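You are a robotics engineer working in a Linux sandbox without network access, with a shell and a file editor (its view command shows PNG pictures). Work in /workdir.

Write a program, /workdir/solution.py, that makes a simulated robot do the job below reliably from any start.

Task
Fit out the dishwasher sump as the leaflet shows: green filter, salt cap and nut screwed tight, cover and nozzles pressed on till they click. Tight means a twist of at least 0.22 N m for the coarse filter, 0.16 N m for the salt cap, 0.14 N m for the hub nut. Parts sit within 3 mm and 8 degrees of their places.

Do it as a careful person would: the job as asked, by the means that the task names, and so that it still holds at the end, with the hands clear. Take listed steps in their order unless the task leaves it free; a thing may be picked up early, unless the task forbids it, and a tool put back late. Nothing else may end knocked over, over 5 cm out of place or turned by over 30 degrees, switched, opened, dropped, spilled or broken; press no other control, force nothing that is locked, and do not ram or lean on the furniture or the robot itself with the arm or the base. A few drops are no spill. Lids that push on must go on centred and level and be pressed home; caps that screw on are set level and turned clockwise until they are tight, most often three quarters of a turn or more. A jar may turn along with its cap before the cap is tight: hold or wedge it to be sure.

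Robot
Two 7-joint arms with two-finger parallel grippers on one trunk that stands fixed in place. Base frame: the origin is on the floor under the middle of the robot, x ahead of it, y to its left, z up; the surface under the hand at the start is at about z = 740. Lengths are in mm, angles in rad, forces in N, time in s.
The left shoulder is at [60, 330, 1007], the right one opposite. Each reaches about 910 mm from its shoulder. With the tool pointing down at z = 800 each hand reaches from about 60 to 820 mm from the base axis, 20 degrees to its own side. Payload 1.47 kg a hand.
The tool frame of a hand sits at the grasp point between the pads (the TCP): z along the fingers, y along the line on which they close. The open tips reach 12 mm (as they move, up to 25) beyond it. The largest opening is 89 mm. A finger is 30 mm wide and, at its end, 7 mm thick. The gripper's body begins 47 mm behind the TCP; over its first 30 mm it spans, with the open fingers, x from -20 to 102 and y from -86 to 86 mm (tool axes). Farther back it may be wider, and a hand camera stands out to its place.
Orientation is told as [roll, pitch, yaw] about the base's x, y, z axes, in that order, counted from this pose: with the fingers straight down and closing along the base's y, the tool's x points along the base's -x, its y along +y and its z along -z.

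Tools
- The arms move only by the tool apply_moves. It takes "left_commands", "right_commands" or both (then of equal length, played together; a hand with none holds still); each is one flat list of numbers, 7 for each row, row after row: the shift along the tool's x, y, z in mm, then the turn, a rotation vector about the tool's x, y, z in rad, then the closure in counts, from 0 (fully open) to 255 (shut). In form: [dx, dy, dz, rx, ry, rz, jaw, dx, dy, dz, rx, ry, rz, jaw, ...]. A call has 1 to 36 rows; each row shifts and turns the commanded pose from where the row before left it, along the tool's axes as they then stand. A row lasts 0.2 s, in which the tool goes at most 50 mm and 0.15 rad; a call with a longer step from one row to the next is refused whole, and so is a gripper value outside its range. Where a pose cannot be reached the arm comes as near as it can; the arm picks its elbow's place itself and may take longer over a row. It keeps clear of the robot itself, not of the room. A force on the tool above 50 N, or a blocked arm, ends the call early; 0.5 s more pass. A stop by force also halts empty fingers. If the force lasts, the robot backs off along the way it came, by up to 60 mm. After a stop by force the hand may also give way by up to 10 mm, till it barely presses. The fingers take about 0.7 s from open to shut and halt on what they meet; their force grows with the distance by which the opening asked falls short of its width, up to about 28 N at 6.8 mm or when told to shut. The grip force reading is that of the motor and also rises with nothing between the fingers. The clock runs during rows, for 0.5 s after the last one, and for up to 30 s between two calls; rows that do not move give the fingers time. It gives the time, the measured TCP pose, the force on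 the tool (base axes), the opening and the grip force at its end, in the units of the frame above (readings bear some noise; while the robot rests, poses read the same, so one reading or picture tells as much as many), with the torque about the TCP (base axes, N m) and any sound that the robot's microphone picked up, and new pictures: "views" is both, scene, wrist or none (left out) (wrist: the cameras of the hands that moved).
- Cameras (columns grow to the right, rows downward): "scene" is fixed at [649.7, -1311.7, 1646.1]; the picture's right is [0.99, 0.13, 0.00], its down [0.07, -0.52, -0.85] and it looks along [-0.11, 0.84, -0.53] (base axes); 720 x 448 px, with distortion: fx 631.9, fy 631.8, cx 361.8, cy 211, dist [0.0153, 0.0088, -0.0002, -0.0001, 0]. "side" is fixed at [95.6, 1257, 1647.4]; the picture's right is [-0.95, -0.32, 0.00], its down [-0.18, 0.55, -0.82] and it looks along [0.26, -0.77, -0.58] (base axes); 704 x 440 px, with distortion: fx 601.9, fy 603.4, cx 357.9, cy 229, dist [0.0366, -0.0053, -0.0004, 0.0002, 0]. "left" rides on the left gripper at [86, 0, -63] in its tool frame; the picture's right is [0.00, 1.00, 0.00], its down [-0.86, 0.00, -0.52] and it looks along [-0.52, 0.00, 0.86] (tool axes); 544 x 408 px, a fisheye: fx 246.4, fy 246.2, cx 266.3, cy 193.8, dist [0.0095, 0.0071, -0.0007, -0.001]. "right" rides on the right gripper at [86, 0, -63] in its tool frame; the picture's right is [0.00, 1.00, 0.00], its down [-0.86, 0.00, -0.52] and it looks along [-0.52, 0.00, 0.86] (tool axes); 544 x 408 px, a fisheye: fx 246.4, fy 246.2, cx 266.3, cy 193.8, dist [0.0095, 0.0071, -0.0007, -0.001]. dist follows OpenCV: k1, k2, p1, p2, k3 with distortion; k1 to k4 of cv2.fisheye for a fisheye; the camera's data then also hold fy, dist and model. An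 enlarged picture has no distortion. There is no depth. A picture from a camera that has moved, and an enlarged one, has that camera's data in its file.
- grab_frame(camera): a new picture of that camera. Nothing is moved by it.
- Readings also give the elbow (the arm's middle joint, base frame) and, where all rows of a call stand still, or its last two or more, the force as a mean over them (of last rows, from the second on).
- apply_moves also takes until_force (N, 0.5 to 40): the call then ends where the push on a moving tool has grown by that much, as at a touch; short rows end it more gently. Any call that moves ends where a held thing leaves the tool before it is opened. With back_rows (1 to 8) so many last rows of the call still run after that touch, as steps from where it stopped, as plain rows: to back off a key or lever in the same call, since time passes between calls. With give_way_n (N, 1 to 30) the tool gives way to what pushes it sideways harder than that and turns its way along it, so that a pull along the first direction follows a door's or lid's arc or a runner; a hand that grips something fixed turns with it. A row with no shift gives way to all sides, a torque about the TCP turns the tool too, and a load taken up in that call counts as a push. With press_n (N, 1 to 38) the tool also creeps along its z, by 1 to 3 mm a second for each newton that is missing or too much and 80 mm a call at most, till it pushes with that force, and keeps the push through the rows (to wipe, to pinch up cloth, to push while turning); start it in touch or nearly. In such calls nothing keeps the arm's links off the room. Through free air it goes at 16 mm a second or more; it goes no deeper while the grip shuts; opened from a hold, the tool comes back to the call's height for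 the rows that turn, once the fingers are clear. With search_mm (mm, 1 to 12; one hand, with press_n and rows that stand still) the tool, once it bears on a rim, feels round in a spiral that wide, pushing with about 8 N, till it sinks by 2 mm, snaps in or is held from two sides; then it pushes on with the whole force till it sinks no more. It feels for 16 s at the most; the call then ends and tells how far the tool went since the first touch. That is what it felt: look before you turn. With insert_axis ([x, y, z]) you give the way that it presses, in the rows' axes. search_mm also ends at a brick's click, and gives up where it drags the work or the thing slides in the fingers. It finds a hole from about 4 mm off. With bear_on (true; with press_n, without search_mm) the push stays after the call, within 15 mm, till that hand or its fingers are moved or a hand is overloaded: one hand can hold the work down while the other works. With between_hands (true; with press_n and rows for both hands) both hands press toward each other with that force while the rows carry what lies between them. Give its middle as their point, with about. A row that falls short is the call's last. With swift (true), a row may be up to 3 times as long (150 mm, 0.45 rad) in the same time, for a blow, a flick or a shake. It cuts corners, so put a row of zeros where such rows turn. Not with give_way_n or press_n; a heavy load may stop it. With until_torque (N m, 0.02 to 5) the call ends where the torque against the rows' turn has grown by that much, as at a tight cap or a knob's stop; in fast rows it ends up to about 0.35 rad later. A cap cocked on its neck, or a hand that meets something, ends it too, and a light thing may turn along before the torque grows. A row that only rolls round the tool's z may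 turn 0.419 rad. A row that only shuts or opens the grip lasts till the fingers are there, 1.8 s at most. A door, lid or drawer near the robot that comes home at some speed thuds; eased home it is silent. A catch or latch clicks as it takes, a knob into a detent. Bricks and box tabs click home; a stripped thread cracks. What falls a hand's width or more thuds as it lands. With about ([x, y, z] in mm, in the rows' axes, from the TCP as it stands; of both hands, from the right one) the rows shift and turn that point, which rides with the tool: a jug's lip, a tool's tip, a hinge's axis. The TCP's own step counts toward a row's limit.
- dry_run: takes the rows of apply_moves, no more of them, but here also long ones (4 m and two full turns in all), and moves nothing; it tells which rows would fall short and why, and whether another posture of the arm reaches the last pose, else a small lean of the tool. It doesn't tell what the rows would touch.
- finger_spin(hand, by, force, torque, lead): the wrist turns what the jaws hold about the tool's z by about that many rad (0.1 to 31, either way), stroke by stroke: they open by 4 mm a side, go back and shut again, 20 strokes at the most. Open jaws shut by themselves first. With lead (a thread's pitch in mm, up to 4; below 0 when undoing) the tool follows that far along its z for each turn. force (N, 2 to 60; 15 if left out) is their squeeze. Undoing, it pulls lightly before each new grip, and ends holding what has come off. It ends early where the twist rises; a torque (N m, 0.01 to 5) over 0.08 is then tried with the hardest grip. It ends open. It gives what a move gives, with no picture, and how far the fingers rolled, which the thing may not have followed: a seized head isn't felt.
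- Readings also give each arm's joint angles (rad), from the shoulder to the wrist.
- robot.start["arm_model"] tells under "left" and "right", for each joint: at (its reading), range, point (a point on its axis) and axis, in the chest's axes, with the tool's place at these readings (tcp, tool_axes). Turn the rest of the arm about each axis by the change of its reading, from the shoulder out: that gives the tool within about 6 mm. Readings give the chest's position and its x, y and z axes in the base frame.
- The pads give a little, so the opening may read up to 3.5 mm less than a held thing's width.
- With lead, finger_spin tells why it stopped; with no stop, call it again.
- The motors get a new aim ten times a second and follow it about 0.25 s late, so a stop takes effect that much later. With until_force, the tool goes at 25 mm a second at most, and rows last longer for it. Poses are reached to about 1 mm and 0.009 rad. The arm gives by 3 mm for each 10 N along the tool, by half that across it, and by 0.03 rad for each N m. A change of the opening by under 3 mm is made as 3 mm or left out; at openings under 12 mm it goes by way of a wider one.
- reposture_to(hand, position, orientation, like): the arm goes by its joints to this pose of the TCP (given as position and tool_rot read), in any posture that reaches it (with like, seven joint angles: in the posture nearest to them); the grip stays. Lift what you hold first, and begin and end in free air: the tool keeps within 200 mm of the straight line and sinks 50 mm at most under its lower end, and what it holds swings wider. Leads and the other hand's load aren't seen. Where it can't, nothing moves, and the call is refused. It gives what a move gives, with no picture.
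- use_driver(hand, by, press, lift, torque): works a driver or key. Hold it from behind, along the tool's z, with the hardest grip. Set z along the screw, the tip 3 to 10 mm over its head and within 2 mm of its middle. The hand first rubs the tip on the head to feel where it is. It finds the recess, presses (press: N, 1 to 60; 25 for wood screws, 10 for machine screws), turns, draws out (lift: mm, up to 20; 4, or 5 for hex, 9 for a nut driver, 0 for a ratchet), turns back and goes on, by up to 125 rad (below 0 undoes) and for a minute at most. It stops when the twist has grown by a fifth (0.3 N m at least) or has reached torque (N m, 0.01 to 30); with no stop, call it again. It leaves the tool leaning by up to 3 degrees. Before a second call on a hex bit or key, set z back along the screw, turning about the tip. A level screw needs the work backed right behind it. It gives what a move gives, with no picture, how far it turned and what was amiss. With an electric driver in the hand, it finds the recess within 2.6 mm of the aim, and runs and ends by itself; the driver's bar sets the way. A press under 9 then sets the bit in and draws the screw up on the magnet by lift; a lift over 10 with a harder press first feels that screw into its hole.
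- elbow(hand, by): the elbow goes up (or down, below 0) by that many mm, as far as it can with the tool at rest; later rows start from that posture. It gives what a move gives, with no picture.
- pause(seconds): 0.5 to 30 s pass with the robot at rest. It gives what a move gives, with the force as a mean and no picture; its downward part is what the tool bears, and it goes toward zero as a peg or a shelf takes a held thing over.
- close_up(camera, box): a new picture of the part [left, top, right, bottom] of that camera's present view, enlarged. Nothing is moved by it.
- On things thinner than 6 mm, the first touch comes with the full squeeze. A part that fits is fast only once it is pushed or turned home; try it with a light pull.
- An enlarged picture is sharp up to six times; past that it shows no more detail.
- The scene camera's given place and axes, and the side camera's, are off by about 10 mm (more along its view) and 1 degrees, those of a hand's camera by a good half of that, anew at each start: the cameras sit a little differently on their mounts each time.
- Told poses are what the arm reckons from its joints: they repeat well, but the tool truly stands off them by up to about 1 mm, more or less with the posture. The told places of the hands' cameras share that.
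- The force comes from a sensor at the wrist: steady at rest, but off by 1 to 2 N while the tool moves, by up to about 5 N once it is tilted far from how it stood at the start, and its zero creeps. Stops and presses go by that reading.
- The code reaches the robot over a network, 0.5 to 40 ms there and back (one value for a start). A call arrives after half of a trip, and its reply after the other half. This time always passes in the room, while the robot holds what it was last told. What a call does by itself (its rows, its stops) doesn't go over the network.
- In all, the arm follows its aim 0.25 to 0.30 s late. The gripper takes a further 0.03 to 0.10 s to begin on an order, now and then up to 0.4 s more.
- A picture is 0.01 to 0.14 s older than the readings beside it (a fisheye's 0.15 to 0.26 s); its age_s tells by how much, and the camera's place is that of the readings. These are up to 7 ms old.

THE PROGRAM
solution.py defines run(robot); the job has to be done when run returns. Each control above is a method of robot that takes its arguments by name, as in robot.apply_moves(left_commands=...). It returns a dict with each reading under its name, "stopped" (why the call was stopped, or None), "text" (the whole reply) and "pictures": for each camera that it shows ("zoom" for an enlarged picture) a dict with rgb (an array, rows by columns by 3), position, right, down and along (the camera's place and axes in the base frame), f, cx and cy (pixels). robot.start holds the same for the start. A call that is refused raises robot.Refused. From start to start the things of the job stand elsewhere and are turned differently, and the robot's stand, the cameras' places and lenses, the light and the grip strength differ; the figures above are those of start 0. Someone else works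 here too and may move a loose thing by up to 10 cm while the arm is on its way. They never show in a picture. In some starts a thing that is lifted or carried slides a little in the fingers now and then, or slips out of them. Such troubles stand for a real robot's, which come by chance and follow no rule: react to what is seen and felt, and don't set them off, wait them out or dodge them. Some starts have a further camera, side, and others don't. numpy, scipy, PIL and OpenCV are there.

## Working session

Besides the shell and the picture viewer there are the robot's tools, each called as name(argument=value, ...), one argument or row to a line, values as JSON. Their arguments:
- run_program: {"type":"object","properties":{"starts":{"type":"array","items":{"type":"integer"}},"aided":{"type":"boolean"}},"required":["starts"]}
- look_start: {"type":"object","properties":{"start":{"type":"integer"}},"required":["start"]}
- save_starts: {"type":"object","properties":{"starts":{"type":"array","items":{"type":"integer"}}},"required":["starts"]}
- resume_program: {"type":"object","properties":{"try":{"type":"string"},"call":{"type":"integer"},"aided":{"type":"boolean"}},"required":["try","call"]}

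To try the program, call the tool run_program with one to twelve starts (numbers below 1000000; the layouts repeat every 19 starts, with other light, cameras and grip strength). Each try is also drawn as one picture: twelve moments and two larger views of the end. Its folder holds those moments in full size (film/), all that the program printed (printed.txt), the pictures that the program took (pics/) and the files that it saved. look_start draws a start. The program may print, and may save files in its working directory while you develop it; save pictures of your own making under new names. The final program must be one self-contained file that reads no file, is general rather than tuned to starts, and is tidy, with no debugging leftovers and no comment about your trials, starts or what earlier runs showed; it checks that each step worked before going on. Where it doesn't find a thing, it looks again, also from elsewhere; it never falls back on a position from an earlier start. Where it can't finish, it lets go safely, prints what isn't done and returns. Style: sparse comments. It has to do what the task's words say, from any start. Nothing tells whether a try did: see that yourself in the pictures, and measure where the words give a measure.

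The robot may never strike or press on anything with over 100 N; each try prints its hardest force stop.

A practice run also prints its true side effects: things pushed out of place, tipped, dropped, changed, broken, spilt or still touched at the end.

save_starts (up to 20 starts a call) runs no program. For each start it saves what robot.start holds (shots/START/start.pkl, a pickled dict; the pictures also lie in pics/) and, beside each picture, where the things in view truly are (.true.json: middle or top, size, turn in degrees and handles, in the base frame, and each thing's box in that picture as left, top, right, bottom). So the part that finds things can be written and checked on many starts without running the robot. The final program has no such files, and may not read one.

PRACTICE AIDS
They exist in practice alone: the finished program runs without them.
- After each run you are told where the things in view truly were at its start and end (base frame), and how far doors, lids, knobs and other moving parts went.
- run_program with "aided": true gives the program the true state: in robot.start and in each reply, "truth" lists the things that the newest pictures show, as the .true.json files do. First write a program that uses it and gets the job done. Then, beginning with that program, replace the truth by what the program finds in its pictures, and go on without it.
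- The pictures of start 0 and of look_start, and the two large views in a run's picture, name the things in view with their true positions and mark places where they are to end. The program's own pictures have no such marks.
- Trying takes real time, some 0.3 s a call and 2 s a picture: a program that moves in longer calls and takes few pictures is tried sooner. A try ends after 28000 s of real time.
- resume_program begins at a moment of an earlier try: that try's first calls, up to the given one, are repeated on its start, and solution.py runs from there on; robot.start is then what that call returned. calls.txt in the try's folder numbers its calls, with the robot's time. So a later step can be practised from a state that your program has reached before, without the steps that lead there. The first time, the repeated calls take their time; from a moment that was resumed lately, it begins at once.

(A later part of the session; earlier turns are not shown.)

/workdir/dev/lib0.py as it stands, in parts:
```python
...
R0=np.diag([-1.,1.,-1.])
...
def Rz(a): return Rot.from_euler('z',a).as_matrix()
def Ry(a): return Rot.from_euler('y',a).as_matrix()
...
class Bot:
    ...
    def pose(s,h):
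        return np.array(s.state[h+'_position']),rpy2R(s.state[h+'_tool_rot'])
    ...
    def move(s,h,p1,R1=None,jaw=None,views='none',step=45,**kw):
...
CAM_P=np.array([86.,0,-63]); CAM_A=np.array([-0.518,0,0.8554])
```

run_program(
  starts=[0],
)

```text
start 0: the program ran to its end; ended at 3 s after 8 calls; force stops 0; side effects: none; picture: runs/003_start0/film.png
truly, at the start (base frame, mm): dishwasher sump middle [515.0, 110.0, 805.0], turned -90.0 degrees; pump impeller middle [676.0, 383.0, 758.0], turned 147.0 degrees; check valve middle [649.0, 221.0, 754.0], turned 51.0 degrees; sieve plate middle [626.0, 493.0, 764.0], turned -82.0 degrees; fine filter middle [508.0, 548.0, 778.0], turned -13.0 degrees; bearing ring middle [524.0, -235.0, 757.0], turned -94.0 degrees; spare spray arm middle [539.0, -348.0, 756.0], turned 16.0 degrees; pump cover middle [529.0, 288.0, 757.0], turned 19.0 degrees; coarse filter middle [499.0, 429.0, 778.0], turned -89.0 degrees; salt cap middle [351.0, 430.0, 756.0], turned 144.0 degrees; hub nut middle [650.0, -142.0, 756.0], turned -112.0 degrees; orange nozzle middle [352.0, -96.0, 749.0], turned 29.0 degrees; teal nozzle middle [444.0, -60.0, 749.0], turned 103.0 degrees; teal nozzle middle [526.0, -45.0, 749.0], turned -3.0 degrees; teal nozzle middle [498.0, -159.0, 757.0], turned -150.0 degrees; teal nozzle middle [378.0, -37.0, 749.0], turned 153.0 degrees
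truly, at the end (base frame, mm): dishwasher sump middle [515.0, 110.0, 805.0], turned -90.0 degrees; pump impeller middle [676.0, 383.0, 758.0], turned 147.0 degrees; check valve middle [649.0, 221.0, 754.0], turned 51.0 degrees; sieve plate middle [626.0, 493.0, 764.0], turned -82.0 degrees; fine filter middle [508.0, 548.0, 778.0], turned -13.0 degrees; bearing ring middle [524.0, -235.0, 757.0], turned -94.0 degrees; spare spray arm middle [539.0, -348.0, 756.0], turned 16.0 degrees; pump cover middle [529.0, 288.0, 757.0], turned 19.0 degrees; coarse filter middle [499.0, 429.0, 778.0], turned -89.0 degrees; salt cap middle [351.0, 430.0, 756.0], turned 144.0 degrees; hub nut middle [650.0, -142.0, 756.0], turned -112.0 degrees; orange nozzle middle [352.0, -96.0, 749.0], turned 29.0 degrees; teal nozzle middle [444.0, -60.0, 749.0], turned 103.0 degrees; teal nozzle middle [526.0, -45.0, 749.0], turned -3.0 degrees; teal nozzle middle [498.0, -159.0, 757.0], turned -150.0 degrees; teal nozzle middle [378.0, -37.0, 749.0], turned 153.0 degrees
time: 1.2
left_position: [371.9, 401.0, 1080.0]
left_tool_rot: [-0.002, -0.002, 0.002]
left_ft_force: [0.1, -0.1, 0.8]
left_torque: [0.0, 0.02, 0.01]
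left_gripper_width: 88.7
left_grip_force: 0.0
left_joint angles: [1.239, -1.082, -0.787, 2.143, -0.705, 1.841, -2.567]
left_elbow: [15.9, 570.0, 1177.0]
right_position: [386.4, -64.7, 1053.5]
right_tool_rot: [0.0, 0.0, 0.0]
right_ft_force: [0.2, -0.2, 0.0]
right_torque: [0.03, 0.03, 0.0]
right_gripper_width: 88.7
right_grip_force: 0.0
right_joint angles: [0.654, -0.201, 0.026, 2.005, 0.003, 1.335, -2.463]
right_elbow: [54.1, -333.2, 1305.1]
left joints allow a turn about the tool's z of: [1.047, -6.283]
chest position: [-0.0, 0.0, 1007.0]
chest axes: [[1.0, 0.0, 0.0], [0.0, 1.0, 0.0001], [0.0, -0.0001, 1.0]]
time: 2.5
left_position: [372.1, 400.3, 1080.1]
left_tool_rot: [0.002, -0.002, 0.002]
left_ft_force: [0.0, -0.1, 0.3]
left_torque: [0.02, -0.01, 0.0]
left_gripper_width: 88.7
left_grip_force: 0.0
left_joint angles: [1.241, -1.079, -0.785, 2.143, -0.707, 1.841, -2.566]
left_elbow: [17.1, 570.0, 1178.0]
right_position: [519.9, -20.0, 1080.1]
right_tool_rot: [-0.005, -0.494, 0.005]
right_ft_force: [-0.1, -0.4, -0.1]
right_torque: [0.05, -0.01, 0.02]
right_gripper_width: 88.7
right_grip_force: 0.1
right_joint angles: [0.618, -0.037, 0.079, 1.908, -0.393, 0.918, -2.264]
right_elbow: [90.8, -302.9, 1302.1]
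right joints allow a turn about the tool's z of: [5.236, -0.698]
chest position: [-0.0, 0.1, 1007.0]
chest axes: [[1.0, 0.0, 0.0], [0.0, 1.0, 0.0], [0.0, 0.0, 1.0]]
dict_keys(['stopped', 'text', 'time', 'left_position', 'left_tool_rot', 'left_ft_force', 'left_torque', 'left_gripper_width', 'left_grip_force', 'left_joint angles', 'left_elbow', 'right_position', 'right_tool_rot', 'right_ft_force', 'right_torque', 'right_gripper_width', 'right_grip_force', 'right_joint angles', 'right_elbow', "right joints allow a turn about the tool's z of", 'chest position', 'chest axes', 'pictures'])
```

```bash
cd /workdir; ls runs/003_start0/pics; cat > dev/mont.py <<'E'
import sys,cv2,numpy as np
def mont(files,out,cols=3,rot=False,size=None,label=True):
    ims=[cv2.imread(f) if isinstance(f,str) else f for f in files]
    if rot: ims=[cv2.rotate(i,cv2.ROTATE_180) for i in ims]
    if size: ims=[cv2.resize(i,None,fx=size/max(i.shape[:2]),fy=size/max(i.shape[:2]),interpolation=cv2.INTER_AREA) for i in ims]
    H=max(i.shape[0] for i in ims);W=max(i.shape[1] for i in ims)
    rows=(len(ims)+cols-1)//cols
    o=np.zeros((rows*H,cols*W,3),np.uint8)
    for k,i in enumerate(ims):
        y,x=k//cols*H,k%cols*W
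        o[y:y+i.shape[0],x:x+i.shape[1]]=i
        if label:
            t=files[k].split('/')[-1][:-4] if isinstance(files[k],str) else str(k)
            cv2.putText(o,t,(x+3,y+14),0,0.45,(0,0,0),3);cv2.putText(o,t,(x+3,y+14),0,0.45,(0,255,255),1)
    cv2.imwrite(out,o)
if __name__=='__main__':
    a=sys.argv[1:]; kw={}
    while a[0].startswith('-'):
        if a[0]=='-r': kw['rot']=True; a=a[1:]
        elif a[0]=='-c': kw['cols']=int(a[1]); a=a[2:]
        elif a[0]=='-s': kw['size']=int(a[1]); a=a[2:]
    mont(a[1:],a[0],**kw)
E
python3 dev/mont.py -r -c 2 /tmp/m.png runs/003_start0/pics/00{8,7,6,5,4,3}_zoom.png
```

```text
000_left.json
000_left.png
000_right.json
000_right.png
000_scene.json
000_scene.png
000_side.json
000_side.png
002_right.json
002_right.png
003_zoom.json
003_zoom.png
004_zoom.json
004_zoom.png
005_zoom.json
005_zoom.png
006_zoom.json
006_zoom.png
007_zoom.json
007_zoom.png
008_zoom.json
008_zoom.png
```

View /tmp/m.png

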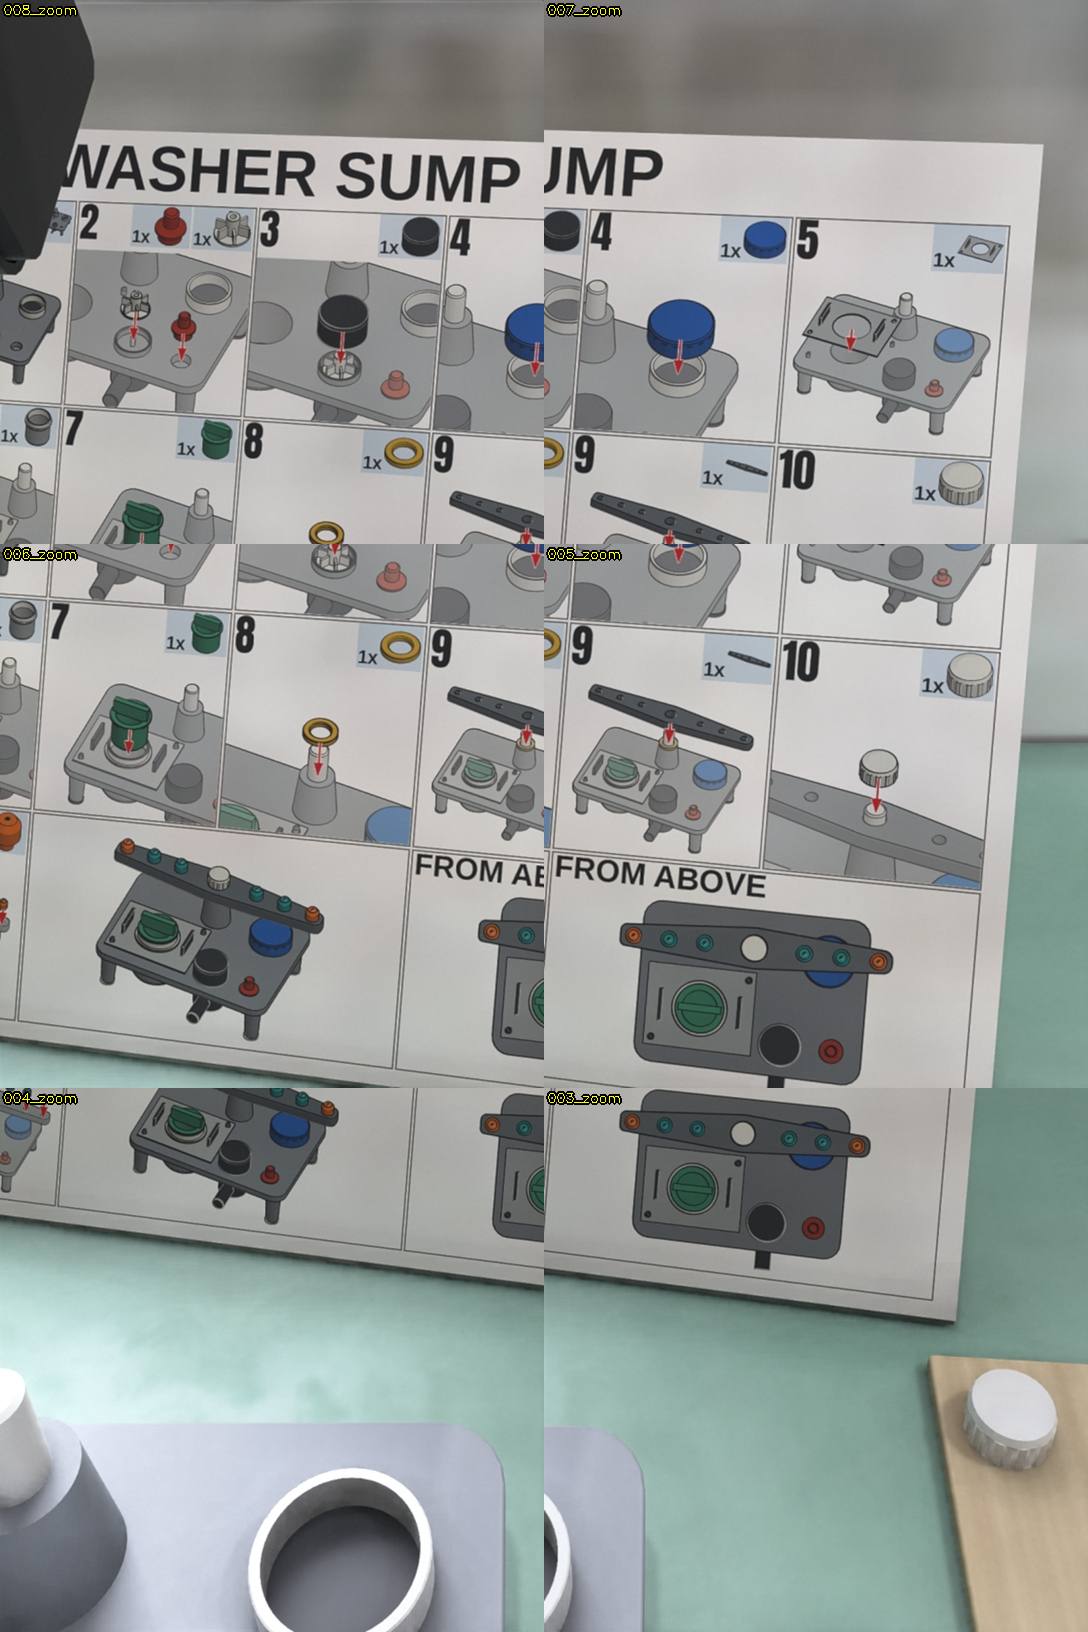

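```bash
cd /workdir; python3 - <<'E'
import pickle,cv2,sys
sys.path.insert(0,'dev')
from mont import mont
for cam in ('side','scene','right','left'):
    ims=[]
    for s in range(19):
        st=pickle.load(open(f'shots/{s}/start.pkl','rb'))
        ims.append(st['pictures'][cam]['rgb'][:,:,::-1].copy())
        if cam=='side': print(s,st['left_position'],st['left_tool_rot'],st['right_position'],st['right_tool_rot'],st['chest position'],st['chest axes'][0],st['left_joint angles'],st['right_joint angles'],[round(st['pictures'][c]['f']) for c in st['pictures']],[st['pictures'][c]['rgb'].shape[:2] for c in st['pictures']])
    mont(ims[:9],f'/tmp/{cam}_a.png',3)
    mont(ims[9:],f'/tmp/{cam}_b.png',3)
E
```

```text
0 [372.1, 276.2, 1078.6] [0.002, -0.002, 0.002] [386.4, -64.6, 1053.5] [0.0, 0.0, 0.0] [-0.0, 0.1, 1007.0] [1.0, 0.0, 0.0] [1.393, -0.908, -0.74, 2.182, -0.567, 1.695, -2.339] [0.654, -0.201, 0.026, 2.005, 0.003, 1.335, -2.463] [632, 246, 246, 602] [(448, 720), (408, 544), (408, 544), (440, 704)]
1 [373.8, 116.5, 1093.1] [0.0, 0.0, 0.0] [345.1, -185.0, 1122.5] [-0.002, 0.002, 0.0] [0.1, 0.1, 1007.0] [1.0, 0.0, 0.0] [0.913, -0.344, -0.257, 2.012, -0.086, 1.464, -2.461] [1.101, -0.583, -0.424, 2.063, -0.229, 1.62, -2.412] [587, 246, 246, 602] [(448, 720), (408, 544), (408, 544), (440, 704)]
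2 [413.8, 206.7, 1081.5] [0.002, 0.002, 0.0] [418.2, -198.3, 1036.5] [-0.002, 0.0, 0.003] [-0.2, -0.0, 1007.1] [1.0, 0.0004, 0.0] [0.654, -0.363, -0.258, 2.061, -0.093, 1.435, -2.717] [1.4, -0.541, -0.836, 2.154, -0.4, 1.388, -2.426] [482, 246, 246, 602] [(448, 720), (408, 544), (408, 544), (440, 704)]
3 [403.5, 227.4, 1051.8] [0.0, -0.002, 0.0] [370.7, -126.3, 1122.4] [-0.002, 0.0, -0.002] [0.1, 0.1, 1006.9] [1.0, 0.0, 0.0] [0.642, -0.431, -0.284, 2.197, -0.12, 1.361, -2.735] [1.019, -0.367, -0.342, 1.936, -0.122, 1.555, -2.44] [587, 246, 246, 602] [(448, 720), (408, 544), (408, 544), (440, 704)]
4 [376.6, 106.2, 1125.6] [0.0, 0.0, 0.0] [407.9, -218.2, 1061.5] [0.005, -0.002, 0.0] [0.0, 0.0, 1007.0] [1.0, 0.0004, 0.0] [0.885, -0.295, -0.22, 1.88, -0.063, 1.55, -2.466] [1.367, -0.618, -0.787, 2.131, -0.422, 1.48, -2.424] [632, 246, 246, 567] [(448, 720), (408, 544), (408, 544), (440, 704)]
5 [381.6, 89.5, 1121.2] [0.0, 0.0, 0.005] [371.7, -275.8, 1078.0] [0.0, 0.0, 0.0] [-0.1, -0.1, 1006.8] [1.0, 0.0004, 0.0] [0.665, -0.243, -0.019, 1.854, -0.003, 1.531, -2.491] [1.257, -0.822, -0.693, 2.194, -0.489, 1.63, -2.431] [300, 246, 246, 602] [(448, 720), (408, 544), (408, 544), (440, 704)]
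6 [439.4, 145.5, 1034.6] [0.0, 0.0, 0.0] [325.9, -217.1, 1126.6] [0.0, 0.0, 0.0] [0.0, -0.1, 1006.8] [1.0, 0.0004, 0.0] [0.702, -0.197, -0.227, 2.051, -0.047, 1.283, -2.649] [1.134, -0.714, -0.443, 2.112, -0.286, 1.688, -2.386] [345, 246, 246, 602] [(448, 720), (408, 544), (408, 544), (440, 704)]
7 [348.7, 177.9, 1112.6] [0.0, 0.0, 0.0] [429.6, -171.7, 1039.9] [0.0, 0.0, 0.0] [-0.0, 0.0, 1006.8] [1.0, 0.0004, 0.0] [0.911, -0.529, -0.302, 2.087, -0.15, 1.564, -2.491] [1.436, -0.435, -0.859, 2.089, -0.333, 1.36, -2.443] [632, 246, 246, 602] [(448, 720), (408, 544), (408, 544), (440, 704)]
8 [355.1, 164.8, 1119.0] [0.002, 0.0, -0.002] [381.0, -89.9, 1080.5] [0.0, 0.0, 0.002] [-0.0, -0.1, 1006.9] [1.0, 0.0004, 0.0] [1.058, -0.503, -0.391, 2.033, -0.187, 1.58, -2.433] [0.789, -0.267, -0.126, 1.99, -0.033, 1.415, -2.47] [532, 246, 246, 602] [(448, 720), (408, 544), (408, 544), (440, 704)]
9 [392.6, 244.8, 1069.7] [0.0, -0.002, 0.002] [454.7, -83.1, 1049.4] [0.0, 0.0, 0.002] [-0.0, 0.0, 1007.0] [1.0, 0.0004, 0.0] [1.433, -0.785, -0.794, 2.15, -0.531, 1.597, -2.347] [0.464, -0.049, 0.091, 1.859, 0.005, 1.332, -2.588] [518, 246, 246, 602] [(448, 720), (408, 544), (408, 544), (440, 704)]
10 [376.4, 108.0, 1101.3] [0.0, 0.0, 0.0] [350.6, -175.0, 1110.6] [0.0, -0.002, -0.002] [0.1, 0.1, 1006.9] [1.0, 0.0, 0.0] [0.768, -0.307, -0.127, 1.967, -0.038, 1.48, -2.492] [1.105, -0.56, -0.431, 2.086, -0.223, 1.573, -2.407] [306, 246, 246, 584] [(448, 720), (408, 544), (408, 544), (440, 704)]
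11 [388.2, 55.1, 1065.1] [0.0, 0.0, 0.004] [377.4, -268.2, 1123.7] [0.0, 0.0, 0.002] [-0.1, 0.0, 1007.0] [1.0, 0.0004, 0.0] [0.595, -0.175, 0.093, 1.946, 0.017, 1.37, -2.456] [1.319, -0.761, -0.682, 2.03, -0.456, 1.73, -2.431] [472, 246, 246, 602] [(448, 720), (408, 544), (408, 544), (440, 704)]
12 [432.4, 165.3, 1055.3] [0.0, 0.0, 0.002] [363.3, -145.5, 1082.5] [0.0, 0.0, 0.003] [0.1, 0.0, 1007.1] [1.0, 0.0004, 0.0] [0.695, -0.253, -0.244, 2.042, -0.063, 1.344, -2.669] [1.038, -0.459, -0.38, 2.114, -0.166, 1.459, -2.431] [632, 246, 246, 602] [(448, 720), (408, 544), (408, 544), (440, 704)]
13 [418.4, 198.0, 1064.0] [0.0, 0.0, 0.0] [368.0, -135.4, 1085.8] [-0.003, 0.0, -0.007] [0.0, 0.2, 1006.9] [1.0, 0.0004, 0.0] [0.667, -0.342, -0.262, 2.094, -0.089, 1.381, -2.705] [1.044, -0.419, -0.377, 2.075, -0.154, 1.461, -2.419] [526, 246, 246, 602] [(448, 720), (408, 544), (408, 544), (440, 704)]
14 [443.6, 257.5, 1082.7] [0.0, 0.0, 0.002] [427.5, -177.0, 1079.0] [0.0, -0.001, 0.0] [-0.1, -0.0, 1007.0] [1.0, 0.0004, 0.0] [1.121, -0.435, -0.74, 2.004, -0.29, 1.473, -2.683] [1.456, -0.457, -0.838, 1.988, -0.337, 1.477, -2.438] [560, 246, 246, 602] [(448, 720), (408, 544), (408, 544), (440, 704)]
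15 [393.7, 242.8, 1052.4] [0.0, 0.0, 0.0] [381.0, -90.7, 1102.2] [0.0, 0.0, 0.0] [-0.1, -0.0, 1007.0] [1.0, 0.0004, 0.0] [1.321, -0.714, -0.766, 2.204, -0.473, 1.504, -2.414] [0.785, -0.26, -0.122, 1.922, -0.031, 1.478, -2.471] [632, 246, 246, 510] [(448, 720), (408, 544), (408, 544), (440, 704)]
16 [385.1, 67.8, 1111.2] [-0.002, -0.002, -0.002] [422.5, -436.4, 1051.4] [0.002, -0.002, 0.0] [0.0, -0.2, 1007.1] [1.0, 0.0004, 0.0] [0.656, -0.197, 0.019, 1.838, 0.005, 1.497, -2.468] [-1.244, -0.513, 0.757, 2.129, 0.351, 1.41, 2.527] [632, 246, 246, 602] [(448, 720), (408, 544), (408, 544), (440, 704)]
17 [379.8, 96.6, 1124.2] [0.0, 0.0, 0.002] [350.2, -174.9, 1105.5] [0.0, -0.002, 0.002] [0.3, -0.0, 1007.0] [1.0, 0.0, 0.0] [0.867, -0.267, -0.195, 1.861, -0.052, 1.543, -2.461] [1.091, -0.559, -0.422, 2.101, -0.22, 1.557, -2.414] [617, 246, 246, 602] [(448, 720), (408, 544), (408, 544), (440, 704)]
18 [446.1, 123.0, 1057.2] [0.0, 0.0, 0.0] [419.3, -195.4, 1073.6] [0.0, 0.0, 0.0] [-0.1, 0.1, 1007.1] [1.0, 0.0004, 0.0] [0.925, -0.154, -0.4, 1.934, -0.061, 1.349, -2.597] [1.415, -0.527, -0.812, 2.046, -0.375, 1.484, -2.431] [612, 246, 246, 602] [(448, 720), (408, 544), (408, 544), (440, 704)]
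```

View /tmp/side_a.png

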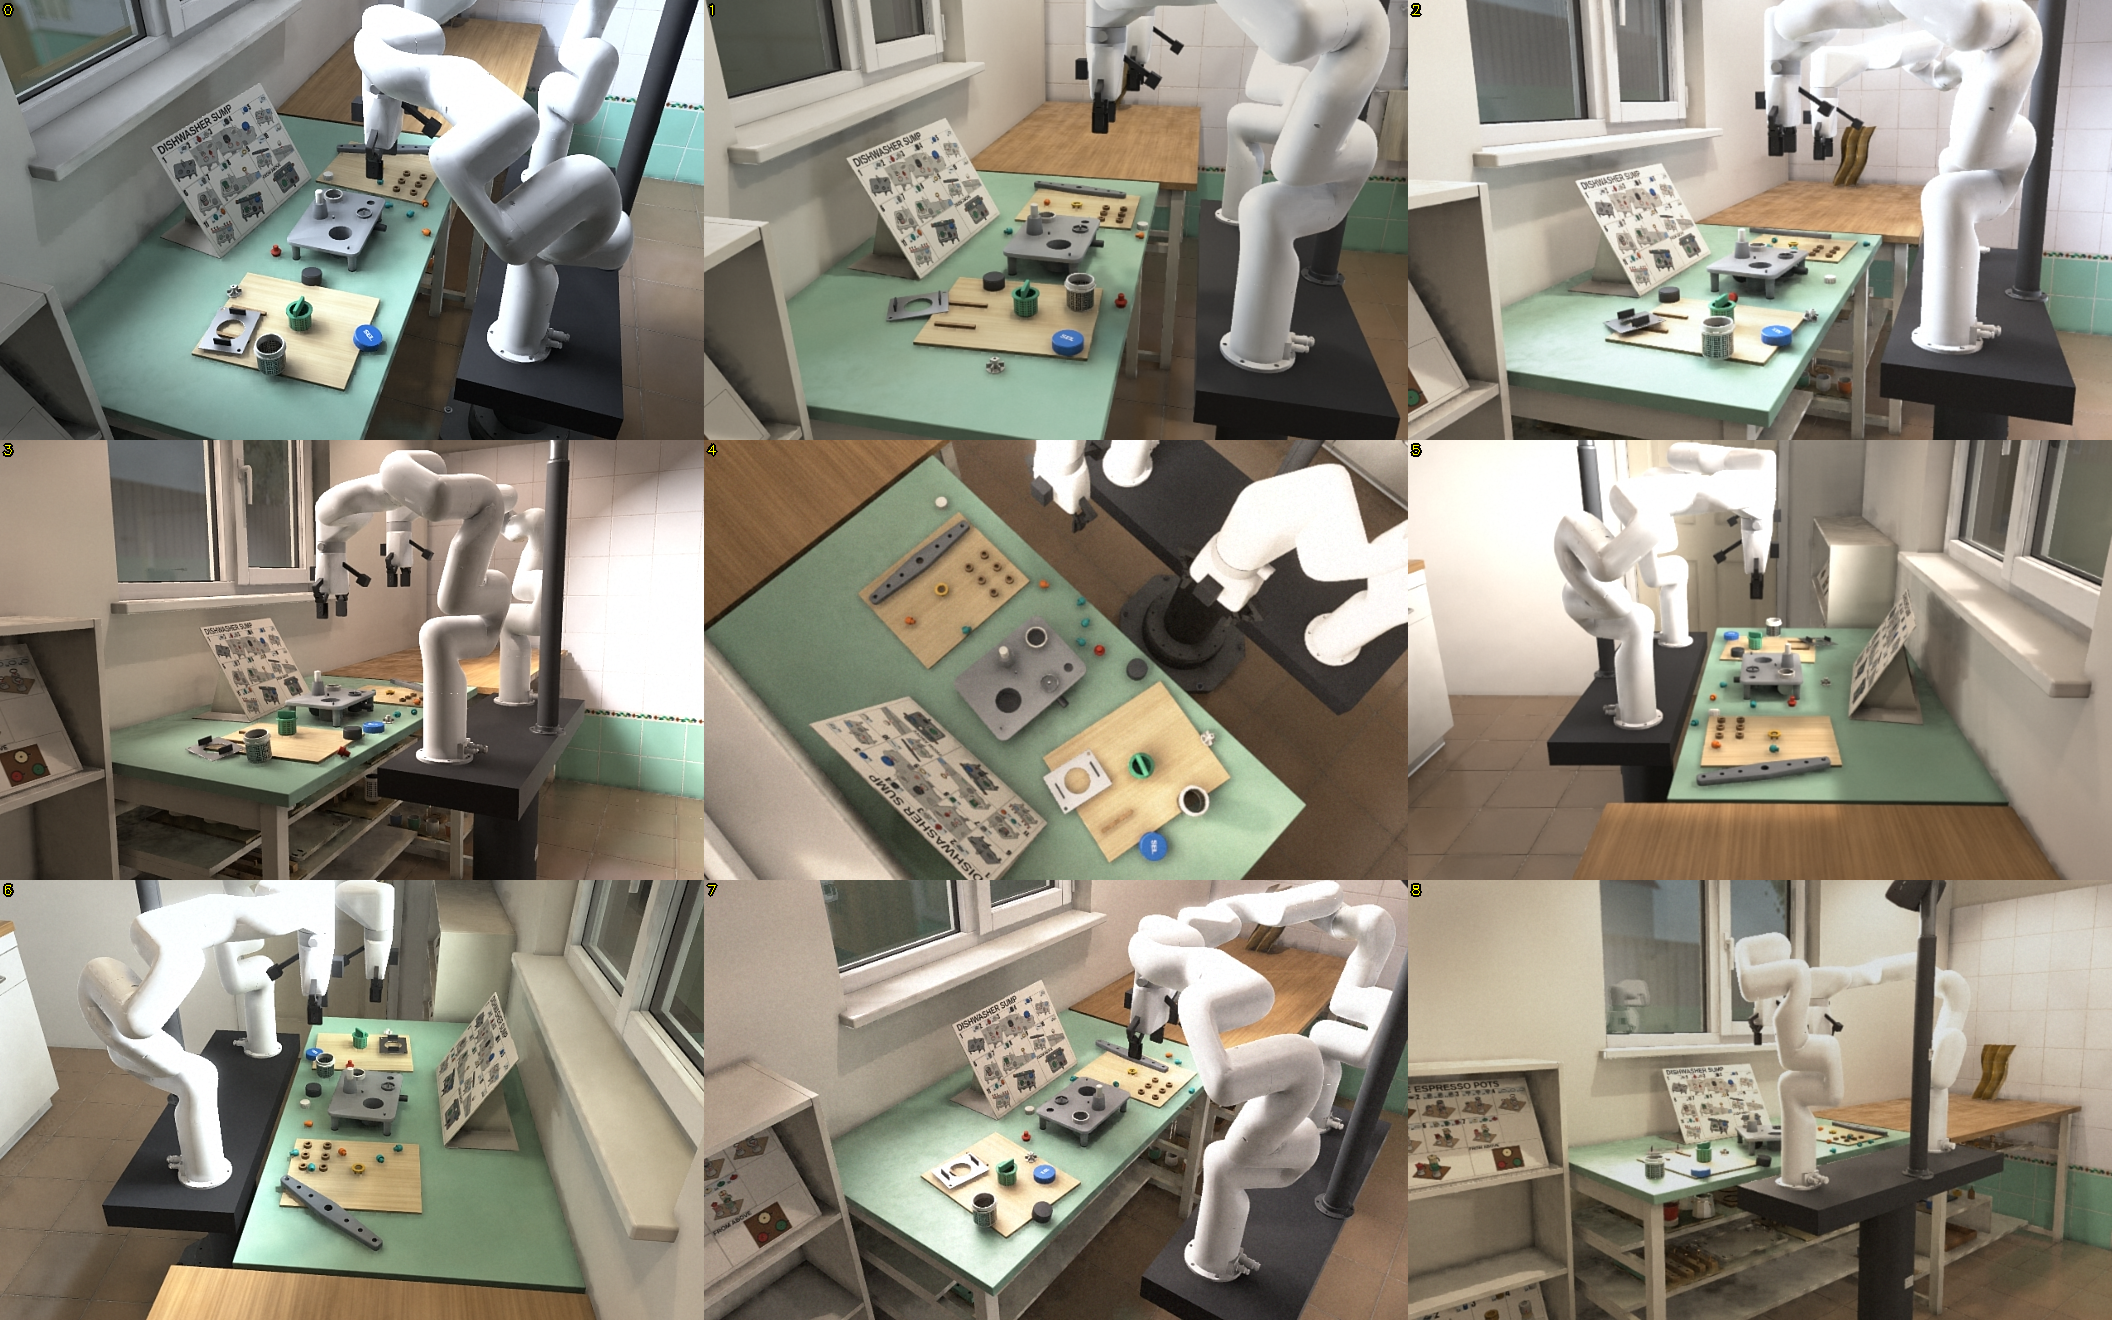

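View /tmp/side_b.png

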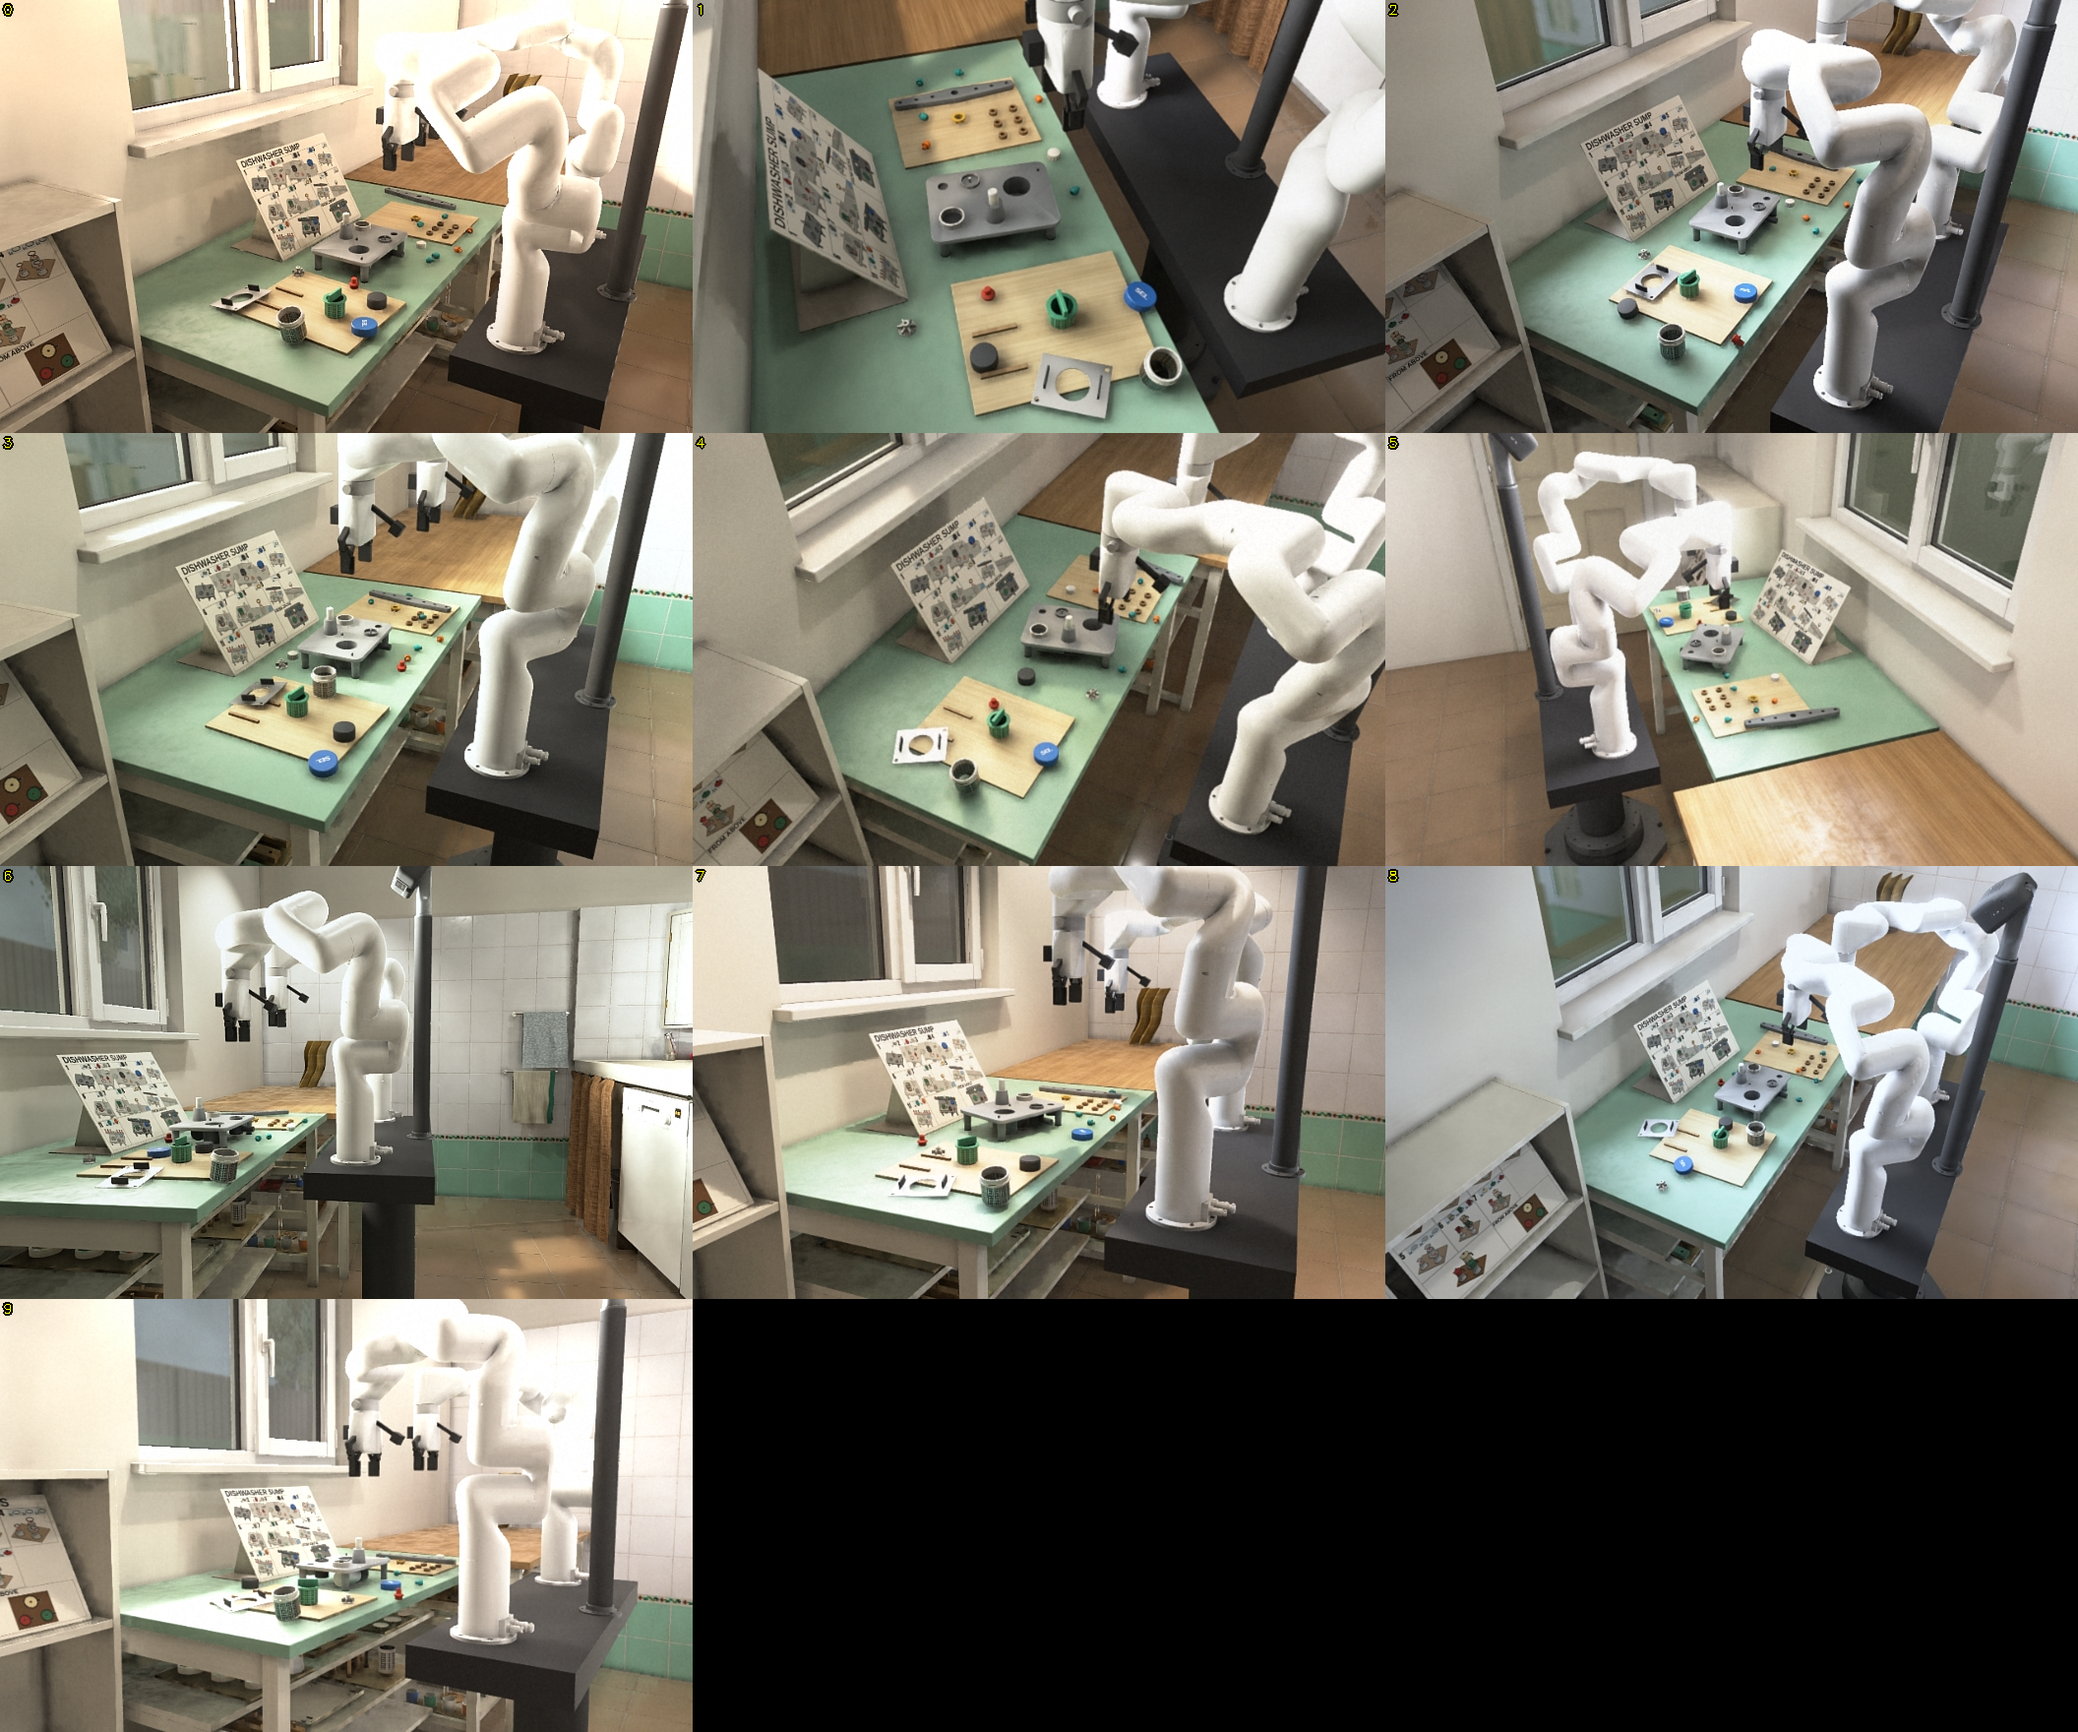

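```bash
cd /workdir
cat >> dev/lib0.py <<'E'
def fish(pic,P):
    d=np.asarray(P,float)-pic['position']
    x,y,z=d@pic['right'],d@pic['down'],d@pic['along']
    r=np.hypot(x,y)+1e-9; t=np.arctan2(r,z); k=pic['dist']
    td=t*(1+k[0]*t**2+k[1]*t**4+k[2]*t**6+k[3]*t**8)
    return np.array([pic['cx']+pic['f']*td*x/r,pic['cy']+pic['fy']*td*y/r])
def look(b,h,P,dist,yaw=0,tilt=0,size=60,off=0.,shot=True):
    # tilt>0: camera looks more level
    R=Rz(yaw)@Ry(-tilt)@R0
    a=R@Ry(off)@CAM_A
    p=np.array(P,float)-a*dist-R@CAM_P
    p0,Rc=b.pose(h)
    y0=b.yaw.get(h,0) if hasattr(b,'yaw') else 0
    if not hasattr(b,'yaw'): b.yaw={}
    while abs(yaw-y0)>2.0:
        y0+=np.sign(yaw-y0)*2.0
        b.move(h,b.pose(h)[0],Rz(y0)@R0)
    b.yaw[h]=yaw
    r=b.move(h,p,R)
    p1,R1=b.pose(h)
    print(h,'look',np.round(p),'err',np.round(p1-p,1),np.round(Rot.from_matrix(R.T@R1).as_rotvec(),3),r['stopped'],np.round(b.state[h+'_joint angles'],2))
    if shot: return zoom(b,h,P,size)
def zoom(b,h,P,size):
    p1,R1=b.pose(h)
    pic=dict(b.r.start['pictures'][h]); pic['position']=p1+R1@CAM_P; pic['along']=R1@CAM_A; pic['right']=R1[:,1]; pic['down']=np.cross(pic['along'],pic['right'])
    c=fish(pic,P); w=246*np.arctan(size/np.linalg.norm(P-pic['position']))
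    box=[max(0,c[0]-w),max(0,c[1]-w),min(543,c[0]+w),min(407,c[1]+w)]
    r=b.r.close_up(camera=h,box=[int(x) for x in box])
    z=r['pictures']['zoom']
    LOG.append(dict(h=h,pic=z,p=p1,R=R1,q=b.state[h+'_joint angles'],P=np.array(P)))
    return z
LOG=[]
def dump():
    import pickle; pickle.dump(LOG,open('log.pkl','wb'))
E
cat dev/lib0.py > solution.py; cat >> solution.py <<'E'
def run(robot):
    b=Bot(robot)
    S=np.array([515.,110,800])
    b.move('right',[380,-250,1050])
    h='left'
    for yaw,tilt,d in [(0,0,300),(0,-0.5,300),(0,0.3,300),(-0.8,0,300),(-1.57,-0.3,300),(-1.57,0.2,300),(-2.4,-0.3,300),(-3.14,-0.3,280),(-4.2,-0.2,280),(-3.14,-0.5,280)]:
        look(b,h,S,d,yaw,tilt,150)
    look(b,h,S,300,-1.5,-0.2,shot=False)
    for P,size in [((455,85,805),35),((460,25,800),30),((550,35,810),40),((575,110,855),40),((480,160,800),65)]:
        for yaw,tilt in [(0,0.25),(-1.57,-0.45),(-1.57,0.2)]:
            look(b,h,P,210,yaw,tilt,size)
    r=robot.grab_frame(camera='left'); print(r['text'])
    dump()
E
```

```text
(no output)
```

run_program(
  starts=[0],
)

```text
start 0: the program ran to its end; ended at 47 s after 53 calls; force stops 0; side effects: none; picture: runs/004_start0/film.png
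truly, at the start (base frame, mm): dishwasher sump middle [515.0, 110.0, 805.0], turned -90.0 degrees; pump impeller middle [676.0, 383.0, 758.0], turned 147.0 degrees; check valve middle [649.0, 221.0, 754.0], turned 51.0 degrees; sieve plate middle [626.0, 493.0, 764.0], turned -82.0 degrees; fine filter middle [508.0, 548.0, 778.0], turned -13.0 degrees; bearing ring middle [524.0, -235.0, 757.0], turned -94.0 degrees; spare spray arm middle [539.0, -348.0, 756.0], turned 16.0 degrees; pump cover middle [529.0, 288.0, 757.0], turned 19.0 degrees; coarse filter middle [499.0, 429.0, 778.0], turned -89.0 degrees; salt cap middle [351.0, 430.0, 756.0], turned 144.0 degrees; hub nut middle [650.0, -142.0, 756.0], turned -112.0 degrees; orange nozzle middle [352.0, -96.0, 749.0], turned 29.0 degrees; teal nozzle middle [444.0, -60.0, 749.0], turned 103.0 degrees; teal nozzle middle [526.0, -45.0, 749.0], turned -3.0 degrees; teal nozzle middle [498.0, -159.0, 757.0], turned -150.0 degrees; teal nozzle middle [378.0, -37.0, 749.0], turned 153.0 degrees
truly, at the end (base frame, mm): dishwasher sump middle [515.0, 110.0, 805.0], turned -90.0 degrees; pump impeller middle [676.0, 383.0, 758.0], turned 147.0 degrees; check valve middle [649.0, 221.0, 754.0], turned 51.0 degrees; sieve plate middle [626.0, 493.0, 764.0], turned -82.0 degrees; fine filter middle [508.0, 548.0, 778.0], turned -13.0 degrees; bearing ring middle [524.0, -235.0, 757.0], turned -94.0 degrees; spare spray arm middle [539.0, -348.0, 756.0], turned 16.0 degrees; pump cover middle [529.0, 288.0, 757.0], turned 19.0 degrees; coarse filter middle [499.0, 429.0, 778.0], turned -89.0 degrees; salt cap middle [351.0, 430.0, 756.0], turned 144.0 degrees; hub nut middle [650.0, -142.0, 756.0], turned -112.0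 degrees; orange nozzle middle [352.0, -96.0, 749.0], turned 29.0 degrees; teal nozzle middle [444.0, -60.0, 749.0], turned 103.0 degrees; teal nozzle middle [526.0, -45.0, 749.0], turned -3.0 degrees; teal nozzle middle [498.0, -159.0, 757.0], turned -150.0 degrees; teal nozzle middle [378.0, -37.0, 749.0], turned 153.0 degrees
.327] None [ 2.81 -1.64 -0.82  1.7  -1.57  2.5  -3.06]
left look [ 522.  116. 1005.] err [-27.1  20.4  -4.9] [ 0.248 -0.091 -1.129] None [ 2.81 -1.64 -0.82  1.7  -1.57  2.5  -3.06]
left look [519. 110. 986.] err [-24.6  26.5  14.5] [ 0.429 -0.055 -1.847] None [ 2.81 -1.64 -0.82  1.7  -1.57  2.5  -3.06]
left look [526.  90. 985.] err [-31.6  46.4  15.9] [ 0.551  0.041 -2.903] None [ 2.81 -1.64 -0.82  1.7  -1.57  2.5  -3.06]
left look [482. 110. 983.] err [12.4 26.6 17.4] [ 0.613 -0.191 -1.799] None [ 2.81 -1.64 -0.82  1.7  -1.57  2.5  -3.06]
left look [ 513.  139. 1004.] err [-18.3  -3.   -2.9] [ 0.019 -0.018 -0.257] None [ 2.81 -1.64 -0.82  1.7  -1.57  2.5  -3.06]
left look [404.  85. 912.] err [-0.6  1.  -0.1] [ 0.004  0.004 -0.003] None [ 2.45 -1.64 -1.12  2.37 -1.55  1.96 -1.52]
left look [455.  55. 920.] err [-4.5  1.5 -0.7] [ 0.013 -0.044 -0.134] None [ 2.97 -1.57 -1.13  1.69 -1.53  2.41 -3.06]
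left look [455. 130. 915.] err [ -6.  -66.5   3.7] [-0.028  0.548 -0.125] None [ 2.94 -1.67 -1.05  1.76 -1.59  2.45 -3.06]
left look [409.  25. 907.] err [ 0.3 -0.1  0.6] [ 0.     0.002 -0.007] None [ 2.65 -1.6  -1.17  2.22 -1.61  1.94 -1.47]
left look [460.  -5. 915.] err [-6.3  3.5 -0.7] [ 0.013 -0.063 -0.176] None [ 3.06 -1.32 -1.4   1.52 -1.35  2.14 -3.06]
left look [460.  70. 910.] err [ -5.4 -55.2   2.6] [-0.029  0.451 -0.136] None [ 2.99 -1.62 -1.1   1.68 -1.58  2.29 -3.06]
left look [499.  35. 917.] err [-0.3 -0.6  0.5] [-0.006 -0.007 -0.004] None [ 2.69 -1.64 -1.14  2.   -1.74  1.98 -1.7 ]
left look [550.   5. 925.] err [-14.9   8.4  -2.6] [ 0.038 -0.143 -0.395] None [ 3.06 -1.34 -1.37  1.32 -1.48  2.11 -3.07]
left look [550.  80. 920.] err [-16.3 -64.8   2.3] [-0.09   0.48  -0.382] None [ 3.06 -1.45 -1.24  1.35 -1.61  2.19 -3.06]
left look [524. 110. 962.] err [ 0.8  0.2 -0.3] [-0.    -0.005 -0.002] None [ 2.54 -1.65 -1.02  2.01 -1.68  2.04 -1.84]
left look [575.  80. 970.] err [-17.1   9.2  -2.6] [ 0.047 -0.167 -0.497] None [ 2.89 -1.37 -1.21  1.4  -1.54  2.22 -3.06]
left look [575. 155. 965.] err [-17.1 -66.5   2.4] [-0.115  0.468 -0.493] None [ 2.89 -1.37 -1.21  1.4  -1.54  2.22 -3.06]
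left look [429. 160. 907.] err [-0.5  0.5  0.1] [ 0.003  0.002 -0.002] None [ 2.19 -1.69 -1.11  2.45 -1.55  1.93 -1.71]
left look [480. 130. 915.] err [-7.5  4.7 -0.6] [ 0.022 -0.082 -0.24 ] None [ 2.7  -1.6  -1.13  1.86 -1.52  2.37 -3.06]
left look [480. 205. 910.] err [ -7.9 -69.8   4.1] [-0.055  0.556 -0.238] None [ 2.74 -1.68 -1.06  1.87 -1.59  2.44 -3.06]
taken
```

```bash
cd /workdir; ls runs/004_start0; head -5 runs/004_start0/printed.txt; python3 dev/mont.py -c 4 -s 450 /tmp/m.png $(ls runs/004_start0/pics/*zoom.png | sed -n '1,4p;11,14p;17,24p')
```

```text
calls.txt
film
film.png
log.pkl
pics
printed.txt
solution.py
left look [446. 110. 994.] err [ 0.   0.6 -0.2] [-0.005  0.002 -0.003] None [ 1.91 -0.38 -1.24  2.06 -0.38  1.24 -2.31]
left look [ 547.  110. 1003.] err [-0.3 -1.2  0.2] [ 0.002 -0.004  0.004] None [ 3.02 -0.89 -2.11  0.92 -0.42  2.02 -2.44]
left look [391. 110. 964.] err [0.3 0.  0.4] [ 0.003 -0.002  0.003] None [ 1.59 -0.6  -0.82  2.48 -0.78  1.02 -1.92]
left look [467. 160. 994.] err [-0.2  0.3 -0.8] [ 0.003  0.002 -0.002] None [ 1.99 -0.72 -1.27  2.04 -0.69  1.41 -2.99]
left look [ 515.  119. 1005.] err [-20.4  17.1  -4.7] [ 0.05  -0.117 -0.322] None [ 2.81 -1.64 -0.82  1.7  -1.57  2.5  -3.06]
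```

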